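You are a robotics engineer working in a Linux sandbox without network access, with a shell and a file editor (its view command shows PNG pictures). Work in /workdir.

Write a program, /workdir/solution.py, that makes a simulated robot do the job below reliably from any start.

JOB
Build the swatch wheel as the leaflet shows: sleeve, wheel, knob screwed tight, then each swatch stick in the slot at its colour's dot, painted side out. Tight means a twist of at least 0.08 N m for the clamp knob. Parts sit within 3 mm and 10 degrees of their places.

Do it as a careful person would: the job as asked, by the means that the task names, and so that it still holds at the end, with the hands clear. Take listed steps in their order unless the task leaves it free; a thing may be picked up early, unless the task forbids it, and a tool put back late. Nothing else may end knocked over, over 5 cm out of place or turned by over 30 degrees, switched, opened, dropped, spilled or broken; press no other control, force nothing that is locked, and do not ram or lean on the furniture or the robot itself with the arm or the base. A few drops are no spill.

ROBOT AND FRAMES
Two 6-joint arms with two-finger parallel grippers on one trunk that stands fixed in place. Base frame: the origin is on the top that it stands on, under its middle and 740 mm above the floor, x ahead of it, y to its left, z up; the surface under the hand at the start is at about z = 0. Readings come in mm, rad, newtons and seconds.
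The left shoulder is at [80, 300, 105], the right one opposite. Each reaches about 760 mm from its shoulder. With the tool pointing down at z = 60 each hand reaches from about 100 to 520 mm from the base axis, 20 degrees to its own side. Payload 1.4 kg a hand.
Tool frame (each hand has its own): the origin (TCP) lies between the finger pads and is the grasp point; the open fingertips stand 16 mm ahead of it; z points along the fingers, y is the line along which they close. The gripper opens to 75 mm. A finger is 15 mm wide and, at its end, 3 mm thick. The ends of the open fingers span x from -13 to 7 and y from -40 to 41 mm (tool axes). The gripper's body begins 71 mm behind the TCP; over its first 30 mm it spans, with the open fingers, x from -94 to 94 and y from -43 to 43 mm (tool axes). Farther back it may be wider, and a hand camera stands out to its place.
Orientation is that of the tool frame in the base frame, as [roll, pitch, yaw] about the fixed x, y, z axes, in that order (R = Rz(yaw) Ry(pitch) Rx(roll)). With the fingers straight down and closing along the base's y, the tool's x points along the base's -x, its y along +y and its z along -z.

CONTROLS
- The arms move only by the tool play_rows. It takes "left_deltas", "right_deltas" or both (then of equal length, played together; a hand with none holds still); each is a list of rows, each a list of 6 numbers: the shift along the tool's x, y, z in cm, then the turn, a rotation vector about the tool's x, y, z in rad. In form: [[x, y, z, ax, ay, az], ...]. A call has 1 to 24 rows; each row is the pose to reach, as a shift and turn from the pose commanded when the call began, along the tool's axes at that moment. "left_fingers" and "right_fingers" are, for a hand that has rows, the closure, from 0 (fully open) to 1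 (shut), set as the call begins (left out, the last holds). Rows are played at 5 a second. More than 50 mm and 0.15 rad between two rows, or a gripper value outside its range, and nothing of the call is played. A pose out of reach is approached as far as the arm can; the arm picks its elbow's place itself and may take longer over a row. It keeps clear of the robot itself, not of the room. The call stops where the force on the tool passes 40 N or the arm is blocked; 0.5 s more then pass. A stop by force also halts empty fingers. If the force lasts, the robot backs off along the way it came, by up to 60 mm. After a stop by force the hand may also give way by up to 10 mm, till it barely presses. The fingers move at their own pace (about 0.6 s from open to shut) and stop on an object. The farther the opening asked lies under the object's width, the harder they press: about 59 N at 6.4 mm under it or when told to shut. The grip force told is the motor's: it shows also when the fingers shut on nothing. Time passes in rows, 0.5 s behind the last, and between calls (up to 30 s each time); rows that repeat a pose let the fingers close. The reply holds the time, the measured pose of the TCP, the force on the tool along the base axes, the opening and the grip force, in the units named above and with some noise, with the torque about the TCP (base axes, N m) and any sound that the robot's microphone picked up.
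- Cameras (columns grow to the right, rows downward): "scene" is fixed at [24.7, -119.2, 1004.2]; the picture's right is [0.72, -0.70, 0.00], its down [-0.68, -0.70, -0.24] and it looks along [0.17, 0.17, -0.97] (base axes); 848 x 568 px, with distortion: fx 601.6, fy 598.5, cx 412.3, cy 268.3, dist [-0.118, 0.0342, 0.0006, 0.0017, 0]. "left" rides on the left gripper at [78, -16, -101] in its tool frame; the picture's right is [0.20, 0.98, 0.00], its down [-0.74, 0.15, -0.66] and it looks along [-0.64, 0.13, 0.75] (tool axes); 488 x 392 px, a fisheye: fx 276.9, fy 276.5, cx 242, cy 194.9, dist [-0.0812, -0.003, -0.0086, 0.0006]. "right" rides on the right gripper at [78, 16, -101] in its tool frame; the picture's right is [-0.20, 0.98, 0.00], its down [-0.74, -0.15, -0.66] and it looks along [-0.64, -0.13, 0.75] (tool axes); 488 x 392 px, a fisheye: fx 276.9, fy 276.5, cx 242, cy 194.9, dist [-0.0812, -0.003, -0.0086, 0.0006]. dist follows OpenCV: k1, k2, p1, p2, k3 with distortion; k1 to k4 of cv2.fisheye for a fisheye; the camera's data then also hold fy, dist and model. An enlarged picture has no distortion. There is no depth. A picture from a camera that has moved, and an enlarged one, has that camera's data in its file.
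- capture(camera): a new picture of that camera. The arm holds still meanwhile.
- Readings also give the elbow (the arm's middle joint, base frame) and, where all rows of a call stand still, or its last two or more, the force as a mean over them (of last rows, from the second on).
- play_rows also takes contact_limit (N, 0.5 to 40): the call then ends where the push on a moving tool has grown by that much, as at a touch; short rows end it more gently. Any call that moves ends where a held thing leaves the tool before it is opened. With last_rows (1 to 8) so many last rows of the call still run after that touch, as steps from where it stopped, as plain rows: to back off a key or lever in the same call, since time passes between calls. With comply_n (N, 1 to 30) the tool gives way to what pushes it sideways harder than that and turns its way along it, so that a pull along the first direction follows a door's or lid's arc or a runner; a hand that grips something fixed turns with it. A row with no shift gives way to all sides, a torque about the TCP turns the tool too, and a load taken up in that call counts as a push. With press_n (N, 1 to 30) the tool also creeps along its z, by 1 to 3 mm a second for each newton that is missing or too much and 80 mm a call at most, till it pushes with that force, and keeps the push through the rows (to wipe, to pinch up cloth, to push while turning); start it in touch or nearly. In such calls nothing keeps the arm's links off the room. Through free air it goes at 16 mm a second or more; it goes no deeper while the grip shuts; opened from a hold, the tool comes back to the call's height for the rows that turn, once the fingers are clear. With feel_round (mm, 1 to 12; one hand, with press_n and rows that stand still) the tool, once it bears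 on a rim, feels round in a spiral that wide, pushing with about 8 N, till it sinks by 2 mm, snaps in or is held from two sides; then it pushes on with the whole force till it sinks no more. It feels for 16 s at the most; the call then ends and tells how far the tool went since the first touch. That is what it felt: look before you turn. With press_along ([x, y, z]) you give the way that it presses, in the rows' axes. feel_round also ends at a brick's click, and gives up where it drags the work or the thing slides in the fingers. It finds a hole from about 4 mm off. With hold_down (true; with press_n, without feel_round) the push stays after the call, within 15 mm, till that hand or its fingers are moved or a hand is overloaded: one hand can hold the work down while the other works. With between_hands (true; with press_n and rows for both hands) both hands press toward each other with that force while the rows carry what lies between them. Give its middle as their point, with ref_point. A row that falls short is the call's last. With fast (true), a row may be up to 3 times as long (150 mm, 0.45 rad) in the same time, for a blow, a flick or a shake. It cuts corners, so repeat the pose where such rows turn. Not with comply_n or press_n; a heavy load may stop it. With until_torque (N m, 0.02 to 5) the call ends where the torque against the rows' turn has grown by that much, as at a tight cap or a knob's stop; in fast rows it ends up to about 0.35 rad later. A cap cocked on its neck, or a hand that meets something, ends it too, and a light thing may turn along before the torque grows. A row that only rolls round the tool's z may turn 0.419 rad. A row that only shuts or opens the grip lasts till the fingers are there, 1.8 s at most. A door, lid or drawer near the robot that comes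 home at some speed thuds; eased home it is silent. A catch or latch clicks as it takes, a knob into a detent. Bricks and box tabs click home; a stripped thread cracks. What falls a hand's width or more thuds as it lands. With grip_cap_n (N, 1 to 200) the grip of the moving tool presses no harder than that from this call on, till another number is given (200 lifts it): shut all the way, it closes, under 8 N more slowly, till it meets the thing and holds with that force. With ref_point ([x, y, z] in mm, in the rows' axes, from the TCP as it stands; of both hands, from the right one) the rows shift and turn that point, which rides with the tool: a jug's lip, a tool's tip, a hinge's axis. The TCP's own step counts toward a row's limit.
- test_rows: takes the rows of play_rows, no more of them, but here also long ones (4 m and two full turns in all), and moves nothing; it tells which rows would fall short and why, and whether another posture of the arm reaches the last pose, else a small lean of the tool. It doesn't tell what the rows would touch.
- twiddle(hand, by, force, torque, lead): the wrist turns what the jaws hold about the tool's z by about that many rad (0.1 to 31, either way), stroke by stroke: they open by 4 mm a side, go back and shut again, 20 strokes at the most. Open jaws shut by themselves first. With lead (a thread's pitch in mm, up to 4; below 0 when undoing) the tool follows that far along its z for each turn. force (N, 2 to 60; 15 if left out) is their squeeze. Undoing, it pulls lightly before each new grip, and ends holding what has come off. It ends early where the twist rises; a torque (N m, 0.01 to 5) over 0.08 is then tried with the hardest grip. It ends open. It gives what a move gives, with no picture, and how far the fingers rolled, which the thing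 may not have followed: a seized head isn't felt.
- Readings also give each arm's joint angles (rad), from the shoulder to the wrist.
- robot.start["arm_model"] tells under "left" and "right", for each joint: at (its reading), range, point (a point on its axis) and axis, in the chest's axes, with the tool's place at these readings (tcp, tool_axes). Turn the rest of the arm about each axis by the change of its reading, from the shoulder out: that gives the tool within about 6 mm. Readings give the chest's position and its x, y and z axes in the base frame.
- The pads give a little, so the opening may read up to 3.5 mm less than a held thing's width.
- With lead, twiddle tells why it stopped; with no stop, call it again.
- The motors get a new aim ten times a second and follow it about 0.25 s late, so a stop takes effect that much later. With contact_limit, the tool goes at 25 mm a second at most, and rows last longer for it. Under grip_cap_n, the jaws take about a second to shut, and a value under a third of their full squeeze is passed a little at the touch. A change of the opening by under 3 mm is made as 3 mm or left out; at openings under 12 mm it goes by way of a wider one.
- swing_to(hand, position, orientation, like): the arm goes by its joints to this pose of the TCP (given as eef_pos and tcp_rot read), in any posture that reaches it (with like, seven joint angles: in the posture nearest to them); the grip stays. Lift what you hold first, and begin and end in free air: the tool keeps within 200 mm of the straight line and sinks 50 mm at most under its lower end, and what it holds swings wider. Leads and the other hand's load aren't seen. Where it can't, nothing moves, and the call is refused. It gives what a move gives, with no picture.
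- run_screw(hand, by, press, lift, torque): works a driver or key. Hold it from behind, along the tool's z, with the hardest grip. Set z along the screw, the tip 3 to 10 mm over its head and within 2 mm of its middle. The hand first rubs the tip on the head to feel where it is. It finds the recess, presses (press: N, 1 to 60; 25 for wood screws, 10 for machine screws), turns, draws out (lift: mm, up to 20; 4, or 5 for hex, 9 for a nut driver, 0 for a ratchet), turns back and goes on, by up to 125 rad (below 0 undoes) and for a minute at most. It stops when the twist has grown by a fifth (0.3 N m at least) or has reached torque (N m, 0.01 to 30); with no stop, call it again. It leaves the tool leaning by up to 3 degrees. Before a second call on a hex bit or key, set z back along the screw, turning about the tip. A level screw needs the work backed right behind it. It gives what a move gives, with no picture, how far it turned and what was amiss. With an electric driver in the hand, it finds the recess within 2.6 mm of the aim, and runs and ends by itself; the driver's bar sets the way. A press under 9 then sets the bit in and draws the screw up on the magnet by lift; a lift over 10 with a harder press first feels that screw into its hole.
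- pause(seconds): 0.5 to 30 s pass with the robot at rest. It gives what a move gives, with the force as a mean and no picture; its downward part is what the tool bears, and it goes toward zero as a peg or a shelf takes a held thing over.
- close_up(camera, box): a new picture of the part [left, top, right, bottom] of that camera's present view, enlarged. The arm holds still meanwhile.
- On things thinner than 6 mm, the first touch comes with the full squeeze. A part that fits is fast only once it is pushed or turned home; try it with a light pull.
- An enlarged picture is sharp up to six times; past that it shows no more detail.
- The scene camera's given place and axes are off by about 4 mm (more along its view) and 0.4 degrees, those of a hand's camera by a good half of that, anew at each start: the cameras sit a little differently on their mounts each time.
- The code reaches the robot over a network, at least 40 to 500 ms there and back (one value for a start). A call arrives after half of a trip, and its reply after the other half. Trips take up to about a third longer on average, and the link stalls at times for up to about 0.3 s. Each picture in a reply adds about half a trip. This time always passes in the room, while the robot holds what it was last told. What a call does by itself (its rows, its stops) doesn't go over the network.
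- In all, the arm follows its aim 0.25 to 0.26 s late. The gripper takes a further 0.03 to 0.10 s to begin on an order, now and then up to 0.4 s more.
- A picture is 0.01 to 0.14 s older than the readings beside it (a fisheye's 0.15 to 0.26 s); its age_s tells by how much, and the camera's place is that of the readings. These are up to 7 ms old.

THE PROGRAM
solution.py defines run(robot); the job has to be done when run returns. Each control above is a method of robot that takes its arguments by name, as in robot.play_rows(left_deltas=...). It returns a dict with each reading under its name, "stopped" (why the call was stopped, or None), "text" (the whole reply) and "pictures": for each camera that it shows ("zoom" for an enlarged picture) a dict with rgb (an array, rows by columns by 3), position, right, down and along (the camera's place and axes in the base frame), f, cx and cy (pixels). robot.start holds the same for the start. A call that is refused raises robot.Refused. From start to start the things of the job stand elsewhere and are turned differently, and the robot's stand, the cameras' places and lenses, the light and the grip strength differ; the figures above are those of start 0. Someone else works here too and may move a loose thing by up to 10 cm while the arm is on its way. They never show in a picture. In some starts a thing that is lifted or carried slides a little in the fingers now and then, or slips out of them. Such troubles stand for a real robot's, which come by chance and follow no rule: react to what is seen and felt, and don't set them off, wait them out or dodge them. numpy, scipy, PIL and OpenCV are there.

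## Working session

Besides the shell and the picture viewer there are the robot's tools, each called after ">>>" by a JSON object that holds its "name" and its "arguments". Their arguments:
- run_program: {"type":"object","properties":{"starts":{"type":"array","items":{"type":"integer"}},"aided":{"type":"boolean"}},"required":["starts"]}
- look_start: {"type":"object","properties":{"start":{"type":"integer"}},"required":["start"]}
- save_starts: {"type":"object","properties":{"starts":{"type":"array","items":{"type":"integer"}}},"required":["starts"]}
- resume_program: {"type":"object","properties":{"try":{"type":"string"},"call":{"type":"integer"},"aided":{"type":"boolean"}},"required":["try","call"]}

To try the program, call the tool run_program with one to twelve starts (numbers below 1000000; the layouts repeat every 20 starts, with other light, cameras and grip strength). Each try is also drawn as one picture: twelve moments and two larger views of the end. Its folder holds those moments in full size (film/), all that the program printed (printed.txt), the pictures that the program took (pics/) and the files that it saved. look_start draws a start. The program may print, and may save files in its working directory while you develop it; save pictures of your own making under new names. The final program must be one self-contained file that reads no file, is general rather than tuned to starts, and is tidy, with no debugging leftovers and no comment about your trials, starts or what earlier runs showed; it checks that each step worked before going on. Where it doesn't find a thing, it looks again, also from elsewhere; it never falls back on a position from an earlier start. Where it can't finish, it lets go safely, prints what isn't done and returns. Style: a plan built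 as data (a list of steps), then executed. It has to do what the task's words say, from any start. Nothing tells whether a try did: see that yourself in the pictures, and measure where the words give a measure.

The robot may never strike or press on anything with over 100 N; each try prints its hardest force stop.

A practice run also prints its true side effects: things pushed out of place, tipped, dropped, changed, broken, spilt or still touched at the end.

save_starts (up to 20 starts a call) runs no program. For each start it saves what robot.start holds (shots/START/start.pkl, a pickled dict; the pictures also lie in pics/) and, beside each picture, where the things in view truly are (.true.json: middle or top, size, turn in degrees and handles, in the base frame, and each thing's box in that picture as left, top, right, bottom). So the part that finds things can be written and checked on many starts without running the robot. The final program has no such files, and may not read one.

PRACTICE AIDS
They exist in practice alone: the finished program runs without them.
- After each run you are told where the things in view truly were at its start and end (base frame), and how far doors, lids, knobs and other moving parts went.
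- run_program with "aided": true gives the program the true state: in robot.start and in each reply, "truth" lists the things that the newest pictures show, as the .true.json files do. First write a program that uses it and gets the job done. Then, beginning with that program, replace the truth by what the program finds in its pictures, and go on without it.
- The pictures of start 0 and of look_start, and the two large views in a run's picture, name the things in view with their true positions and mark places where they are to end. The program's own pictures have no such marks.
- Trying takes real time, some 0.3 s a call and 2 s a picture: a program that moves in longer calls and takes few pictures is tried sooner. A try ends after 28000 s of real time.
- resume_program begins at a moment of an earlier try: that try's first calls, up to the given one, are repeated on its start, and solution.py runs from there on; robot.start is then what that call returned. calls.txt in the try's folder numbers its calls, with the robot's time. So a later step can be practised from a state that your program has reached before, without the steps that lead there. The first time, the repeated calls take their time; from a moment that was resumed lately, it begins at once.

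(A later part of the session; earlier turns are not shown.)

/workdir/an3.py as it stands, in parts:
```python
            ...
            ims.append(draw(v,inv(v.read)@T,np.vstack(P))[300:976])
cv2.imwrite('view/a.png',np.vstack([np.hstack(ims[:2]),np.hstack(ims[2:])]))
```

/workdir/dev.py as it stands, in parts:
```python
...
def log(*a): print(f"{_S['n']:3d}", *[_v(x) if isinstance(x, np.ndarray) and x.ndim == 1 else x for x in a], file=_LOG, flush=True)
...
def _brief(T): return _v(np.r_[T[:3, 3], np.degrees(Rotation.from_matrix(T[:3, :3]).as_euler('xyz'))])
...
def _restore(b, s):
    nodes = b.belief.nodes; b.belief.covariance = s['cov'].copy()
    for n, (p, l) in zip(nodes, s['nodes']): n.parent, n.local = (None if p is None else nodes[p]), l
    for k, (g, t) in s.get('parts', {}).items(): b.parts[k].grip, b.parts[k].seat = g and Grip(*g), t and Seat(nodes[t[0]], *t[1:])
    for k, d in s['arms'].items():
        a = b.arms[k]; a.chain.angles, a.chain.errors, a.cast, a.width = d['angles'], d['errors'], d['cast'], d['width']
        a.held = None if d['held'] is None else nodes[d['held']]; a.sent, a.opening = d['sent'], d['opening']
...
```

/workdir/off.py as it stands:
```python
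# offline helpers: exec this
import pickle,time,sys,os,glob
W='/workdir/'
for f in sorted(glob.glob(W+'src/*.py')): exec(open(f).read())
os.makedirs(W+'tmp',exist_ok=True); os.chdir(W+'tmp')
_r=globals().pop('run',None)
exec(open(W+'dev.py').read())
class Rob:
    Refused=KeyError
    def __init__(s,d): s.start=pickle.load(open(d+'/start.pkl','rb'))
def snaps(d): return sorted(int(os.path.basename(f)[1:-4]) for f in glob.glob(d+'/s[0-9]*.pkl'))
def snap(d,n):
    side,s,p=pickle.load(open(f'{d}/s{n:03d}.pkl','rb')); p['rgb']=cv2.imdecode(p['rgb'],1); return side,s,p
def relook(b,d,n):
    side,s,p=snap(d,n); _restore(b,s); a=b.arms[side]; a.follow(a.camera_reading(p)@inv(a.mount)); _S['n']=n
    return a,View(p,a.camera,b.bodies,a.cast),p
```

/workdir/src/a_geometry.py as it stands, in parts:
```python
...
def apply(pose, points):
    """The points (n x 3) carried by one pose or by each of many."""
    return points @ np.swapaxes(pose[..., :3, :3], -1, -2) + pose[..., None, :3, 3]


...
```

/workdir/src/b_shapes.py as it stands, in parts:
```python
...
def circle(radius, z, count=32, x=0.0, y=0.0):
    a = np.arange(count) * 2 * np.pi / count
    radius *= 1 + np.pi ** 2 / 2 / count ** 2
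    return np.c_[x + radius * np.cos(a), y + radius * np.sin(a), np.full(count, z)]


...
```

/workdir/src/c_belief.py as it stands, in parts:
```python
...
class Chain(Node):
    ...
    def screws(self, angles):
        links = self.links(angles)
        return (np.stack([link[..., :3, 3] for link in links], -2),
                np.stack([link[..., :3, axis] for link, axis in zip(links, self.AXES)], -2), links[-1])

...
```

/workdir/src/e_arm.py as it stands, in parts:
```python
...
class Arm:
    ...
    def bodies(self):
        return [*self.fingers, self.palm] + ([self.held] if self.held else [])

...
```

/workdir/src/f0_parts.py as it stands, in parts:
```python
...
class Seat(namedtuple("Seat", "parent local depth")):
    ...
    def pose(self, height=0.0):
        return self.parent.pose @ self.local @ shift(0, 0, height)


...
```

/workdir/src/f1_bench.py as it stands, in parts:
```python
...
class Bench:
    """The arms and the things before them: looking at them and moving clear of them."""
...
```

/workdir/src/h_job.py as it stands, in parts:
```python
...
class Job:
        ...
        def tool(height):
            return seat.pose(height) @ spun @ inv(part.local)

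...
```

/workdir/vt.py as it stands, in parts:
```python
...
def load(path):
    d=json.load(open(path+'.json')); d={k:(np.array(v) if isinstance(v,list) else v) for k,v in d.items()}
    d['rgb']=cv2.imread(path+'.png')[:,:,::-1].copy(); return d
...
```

```bash
cd /workdir && grep -hE 'out of reach|blocked|sound|Sound' runs/01[0-3]*/log.txt | sed 's/.*F \[[^]]*\]//; s/[0-9.]*//g' | cut -c1-200 | sort | uniq -c | sort -rn | head -12; grep -E 'other arm' runs/01[0-3]*/log.txt | cut -c1-110 | head; cat > tmp/q3.py <<'E'
exec(open('/workdir/off.py').read())
import re
from scipy.spatial.distance import cdist
for s in (0,1,2,3,4,9):
    d=W+f'runs/013_start{s}'
    b=Bench(Rob(d)); bad=[int(l.split()[0]) for l in open(d+'/log.txt') if 'other arm' in l]
    out=[]
    for n in snaps(d):
        side,st,p=pickle.load(open(f'{d}/s{n:03d}.pkl','rb')); _restore(b,st)
        L,R=b.arms.values()
        pl,pr=[np.vstack([x.points for x in a.bodies[:3]]) for a in (L,R)]
        def arm(a):
            P=apply(a.chain.parent.pose,a.chain.screws(a.angles)[0]); return np.vstack([np.linspace(P[k],P[k+1],8) for k in (2,3,4)])
        out.append((n,round(cdist(pl,pr).min()),round(cdist(arm(L),arm(R)).min()),round(min(cdist(pl,arm(R)).min(),cdist(pr,arm(L)).min())),round(norm((L.tool.pose-R.tool.pose)[:3,3]))))
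    out=np.array(out); print(s,'bad',bad[:5],'near bad',[out[np.argmin(abs(out[:,0]-k))].tolist() for k in bad[:2]],'min',out[np.argsort(out[:,1])[:12:3]].tolist())
E
python3 tmp/q3.py
```

```text
      6   right hand out of reach, approached as far as the arm can: row  (row : the arm would meet the other arm; short by  mm and  rad)
      2   right hand out of reach, approached as far as the arm can: row  (row : joint  at its end ( is at the shoulder); short by  mm and  rad)
      1  stopped in row  (left hand): the arm was blocked (arm near the other arm); the commanded pose is now the measured one right hand out of reach, approached as far as the arm can: row  (row : the arm wo
      1  NOWATCHER the right arm was stopped: stopped in row  (left hand): the arm was blocked (arm near the other arm); the commanded pose is now the measured one
      1   right hand out of reach, approached as far as the arm can: row  (row : the arm would meet the other arm; short by  mm and  rad) stops so far: 
runs/013_start2/log.txt:116 r play_ 7 [322.2 -167.3 216.9 179.4 31.6 -150.2] w 74.9 F [0.5 0.7 -0.2] stopped i
runs/013_start2/log.txt:116 NOWATCHER the right arm was stopped: stopped in row 7 (left hand): the arm was blo
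runs/013_start2/log.txt:158 r play_ 8 [315.4 -135.2 203.7 179.1 39.9 -143.3] w 74.9 F [0.3 -0.7 1.4]  right ha
runs/013_start4/log.txt:129 r play_ 4 [293.9 29.9 138.5 -180.0 -0.2 0.2] w 27.0 F [-0.8 -1.0 -0.1]  right hand
runs/013_start4/log.txt:143 r play_ 4 [293.8 30.4 142.4 179.5 -0.8 -0.1] w 27.0 F [-0.4 -1.3 0.4]  right hand 
runs/013_start4/log.txt:154 r play_ 2 [293.7 30.2 145.7 -179.9 -1.2 0.4] w 27.0 F [-0.9 -2.2 -1.0]  right hand
runs/013_start4/log.txt:156 r play_ 2 [293.9 30.5 145.5 -179.9 -1.2 0.2] w 27.0 F [-0.8 -2.7 -0.8]  right hand
runs/013_start4/log.txt:158 r play_ 4 [293.9 30.6 145.9 -179.8 -1.2 0.5] w 27.0 F [-2.0 -2.6 -1.7]  right hand
runs/013_start4/log.txt:168 r play_ 2 [294.2 29.2 142.8 179.5 -1.0 -0.6] w 27.0 F [-1.6 -1.1 -0.8]  right hand
0 bad [] near bad [] min [[332, 36, 230, 143, 136], [335, 40, 233, 140, 136], [347, 45, 234, 151, 139], [229, 50, 230, 116, 150]]
1 bad [] near bad [] min [[183, 23, 220, 103, 118], [237, 47, 240, 131, 146], [209, 48, 224, 117, 147], [380, 48, 244, 135, 145]]
2 bad [116, 116, 158] near bad [[117, 108, 213, 151, 215], [117, 108, 213, 151, 215]] min [[46, 44, 259, 124, 164], [43, 47, 269, 115, 187], [36, 48, 251, 124, 131], [163, 80, 202, 124, 178]]
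3 bad [] near bad [] min [[174, 21, 216, 109, 141], [161, 43, 214, 98, 149], [237, 44, 237, 136, 109], [240, 45, 239, 133, 109]]
4 bad [129, 143, 154, 156, 158] near bad [[130, 57, 222, 111, 146], [144, 56, 219, 111, 144]] min [[39, 42, 244, 114, 137], [48, 42, 245, 115, 137], [30, 46, 246, 120, 126], [36, 47, 244, 116, 129]]
9 bad [] near bad [] min [[255, 39, 228, 103, 131], [247, 43, 227, 104, 133], [606, 43, 221, 101, 157], [264, 44, 231, 110, 131]]
```

```bash
cd /workdir && grep -E '^116 r' runs/013_start2/log.txt | cut -c60-500;  grep -E '^158 r' runs/013_start2/log.txt | cut -c60-400; grep -E '^129 r' runs/013_start4/log.txt | cut -c60-400; cat > tmp/q3.py <<'E'
exec(open('/workdir/off.py').read())
import matplotlib; matplotlib.use('Agg'); import matplotlib.pyplot as plt
fig,ax=plt.subplots(2,4,figsize=(18,9))
for k,(s,n) in enumerate([(2,117),(4,130),(3,174),(2,163)]):
    d=W+f'runs/013_start{s}'; b=Bench(Rob(d))
    side,st,p=pickle.load(open(f'{d}/s{n:03d}.pkl','rb')); _restore(b,st)
    for a,c in zip(b.arms.values(),'br'):
        P=apply(a.chain.parent.pose,a.chain.screws(a.angles)[0]); Q=np.vstack([x.points for x in a.bodies[:3]])
        for r,(i,j) in enumerate([(1,0),(1,2)]):
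            ax[r,k].plot(P[:,i],P[:,j],c+'o-'); ax[r,k].plot(Q[:,i],Q[:,j],c+'.',ms=2); ax[r,k].set_aspect('equal'); ax[r,k].set_title(f'{s} {n}')
plt.tight_layout(); plt.savefig(W+'view/a.png',dpi=80)
E
python3 tmp/q3.py
```

```text
 F [0.5 0.7 -0.2] stopped in row 7 (left hand): the arm was blocked (arm near the other arm); the commanded pose is now the measured one right hand out of reach, approached as far as the arm can: row 7 (row 7: the arm would meet the other arm; short by 25.0 mm and 0.087 rad) stops so far: 1 stopped in row 7 (left hand): the arm was blocked (arm near the other arm); the commanded pose is now the measured one
 F [0.3 -0.7 1.4]  right hand out of reach, approached as far as the arm can: row 7 (row 7: the arm would meet the other arm; short by 9.0 mm and 0.035 rad) stops so far: 1
-0.8 -1.0 -0.1]  right hand out of reach, approached as far as the arm can: row 4 (row 4: the arm would meet the other arm; short by 6.0 mm and 0.017 rad)Traceback (most recent call last):
  File "/workdir/tmp/q3.py", line 2, in <module>
    import matplotlib; matplotlib.use('Agg'); import matplotlib.pyplot as plt
    ^^^^^^^^^^^^^^^^^
ModuleNotFoundError: No module named 'matplotlib'
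```

View /workdir/view/a.png

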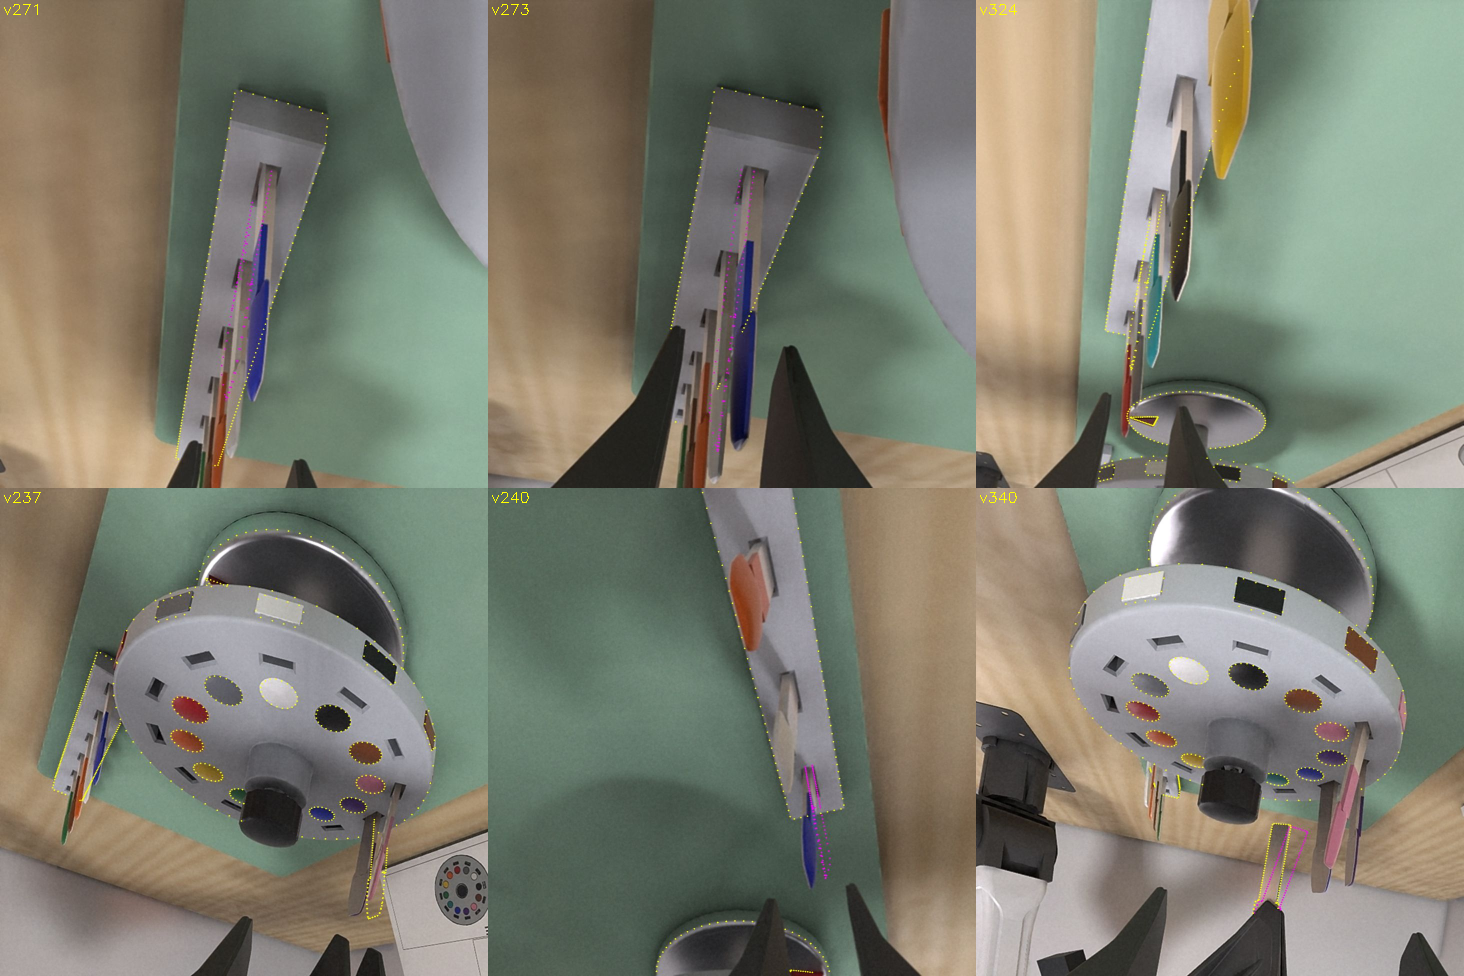

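```bash
cd /workdir && cat > tmp/q3.py <<'E'
exec(open('/workdir/off.py').read())
im=np.full((800,1600,3),255,np.uint8)
for k,(s,n) in enumerate([(2,117),(4,130),(3,174),(2,163)]):
    d=W+f'runs/013_start{s}'; b=Bench(Rob(d))
    side,st,p=pickle.load(open(f'{d}/s{n:03d}.pkl','rb')); _restore(b,st)
    for a,c in zip(b.arms.values(),[(255,0,0),(0,0,255)]):
        P=apply(a.chain.parent.pose,a.chain.screws(a.angles)[0]); Q=np.vstack([x.points for x in a.bodies[:3]])
        print(s,n,a.side,_brief(a.tool.pose),'j4',P[3],'j5',P[4],'cam',a.camera.pose[:3,3],np.degrees(a.angles).round())
        for r,(i,j) in enumerate([(1,0),(1,2)]):
            f=lambda p:(int(k*400+200-p[i]*.6),int(r*400+350-p[j]*.6))
            for u,v in zip(P,P[1:]): cv2.line(im,f(u),f(v),c,2)
            for q in Q: cv2.circle(im,f(q),1,c)
cv2.imwrite(W+'view/a.png',im)
E
python3 tmp/q3.py
```

```text
2 117 left [292.1 34.6 150.7 -178.3 0.2 16.2] j4 [251.1   15.95 392.34] j5 [251.25  16.98 318.37] cam [368.32  69.37 251.68] [-56.  16.  66.  99.  -1. 109.]
2 117 right [322.2 -167.3 216.9 179.4 31.6 -150.2] j4 [ 241.21 -210.96  447.3 ] j5 [ 275.27 -195.74  383.3 ] cam [ 209.82 -213.15  261.28] [ 25. -10.  82.  78.  -5.  -7.]
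4 130 left [336.6 161.7 186.0 178.5 49.8 120.2] j4 [235.88 258.6  387.36] j5 [282.89 247.63 331.29] cam [258.51 259.9  191.29] [-13. -18. 102.  57.  35.  31.]
4 130 right [293.9 29.9 138.5 -180.0 -0.2 0.2] j4 [246.05  27.48 382.72] j5 [248.23  29.51 308.79] cam [372.78  12.1  238.86] [  61.   24.   59.   96.    0. -117.]
3 174 left [274.4 142.7 216.4 179.0 41.9 120.2] j4 [196.16 231.42 432.22] j5 [237.33 212.14 373.83] cam [195.95 243.45 233.96] [-26. -22.  93.  72.  22.  25.]
3 174 right [382.1 57.8 183.3 -172.9 22.5 -90.2] j4 [339.31  12.98 427.35] j5 [360.99  36.01 360.4 ] cam [352.38 -48.33 242.75] [ 48.  45.  12.  97. -10. -39.]
2 163 left [295.9 28.2 139.7 179.0 -3.4 16.1] j4 [240.    18.67 378.66] j5 [242.81  15.67 304.8 ] cam [364.61  65.48 245.03] [-58.  14.  72.  91.  -4. 108.]
2 163 right [316.5 -136.9 203.1 179.2 39.9 -143.8] j4 [ 214.36 -206.3   418.99] j5 [ 254.57 -183.86  360.96] cam [ 205.95 -198.48  229.65] [ 30. -16.  94.  65.  -7.  -8.]
```

View /workdir/view/a.png

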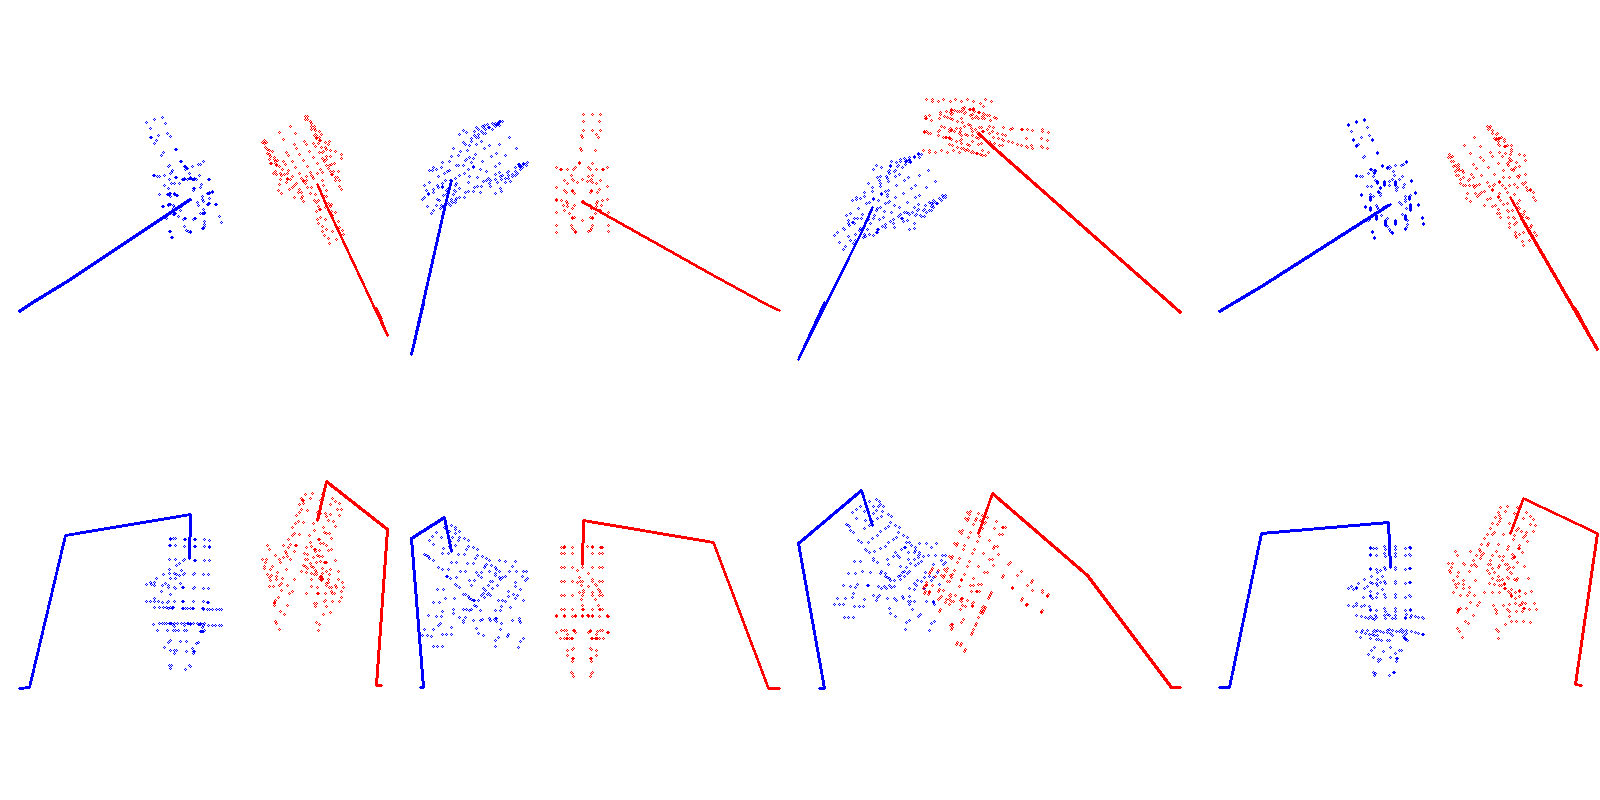

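```bash
cd /workdir && cat > tmp/q3.py <<'E'
exec(open('/workdir/off.py').read())
from scipy.spatial.distance import cdist
for s in (0,1,2,3,4,6,7,9):
    d=W+f'runs/013_start{s}'
    b=Bench(Rob(d)); bad=[int(l.split()[0]) for l in open(d+'/log.txt') if 'other arm' in l]
    M=pickle.load(open(d+'/moves.pkl','rb')); q={k:a.angles for k,a in b.arms.items()}; out=[]
    for n,side,mode,held,cmd,mot,ang,st in M:
        q[side]=mot
        P=[apply(a.chain.root,a.chain.screws(q[k])[0]) for k,a in b.arms.items()]
        F=[np.linspace(p[2],p[3],12) for p in P]
        out.append((n,round(cdist(*F).min()),round(norm(P[0][4]-P[1][4])),n in bad))
    out=np.array(out); print(s,'bad',out[out[:,3]>0][:,:3].tolist(),'least ok',[o[:3].tolist() for o in out[np.argsort(out[:,1])] if not o[3]][:24:4])
E
python3 tmp/q3.py
```

```text
0 bad [] least ok [[341, 255, 242], [224, 257, 239], [218, 258, 239], [221, 259, 240], [205, 261, 242], [208, 262, 243]]
1 bad [] least ok [[260, 204, 232], [258, 205, 231], [264, 206, 233], [202, 242, 221], [207, 245, 225], [374, 256, 243]]
2 bad [[116, 229, 221], [158, 220, 199]] least ok [[154, 222, 210], [166, 225, 206], [173, 227, 207], [135, 231, 222], [180, 231, 207], [124, 232, 223]]
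3 bad [] least ok [[196, 204, 220], [190, 206, 222], [158, 249, 208], [168, 250, 211], [167, 251, 210], [246, 253, 239]]
4 bad [[129, 232, 225], [143, 229, 223], [154, 233, 225], [156, 232, 225], [158, 232, 225], [168, 231, 224]] least ok [[142, 229, 223], [171, 230, 224], [132, 230, 224], [139, 230, 223], [126, 231, 224], [133, 232, 224]]
6 bad [] least ok [[181, 236, 192], [178, 237, 194], [176, 238, 194], [165, 242, 199], [164, 243, 200], [154, 252, 213]]
7 bad [] least ok [[9, 276, 259], [64, 332, 264], [70, 334, 271], [50, 337, 267], [36, 339, 269], [61, 339, 270]]
9 bad [] least ok [[634, 220, 206], [631, 242, 256], [608, 244, 218], [629, 246, 258], [379, 247, 224], [329, 252, 228]]
```

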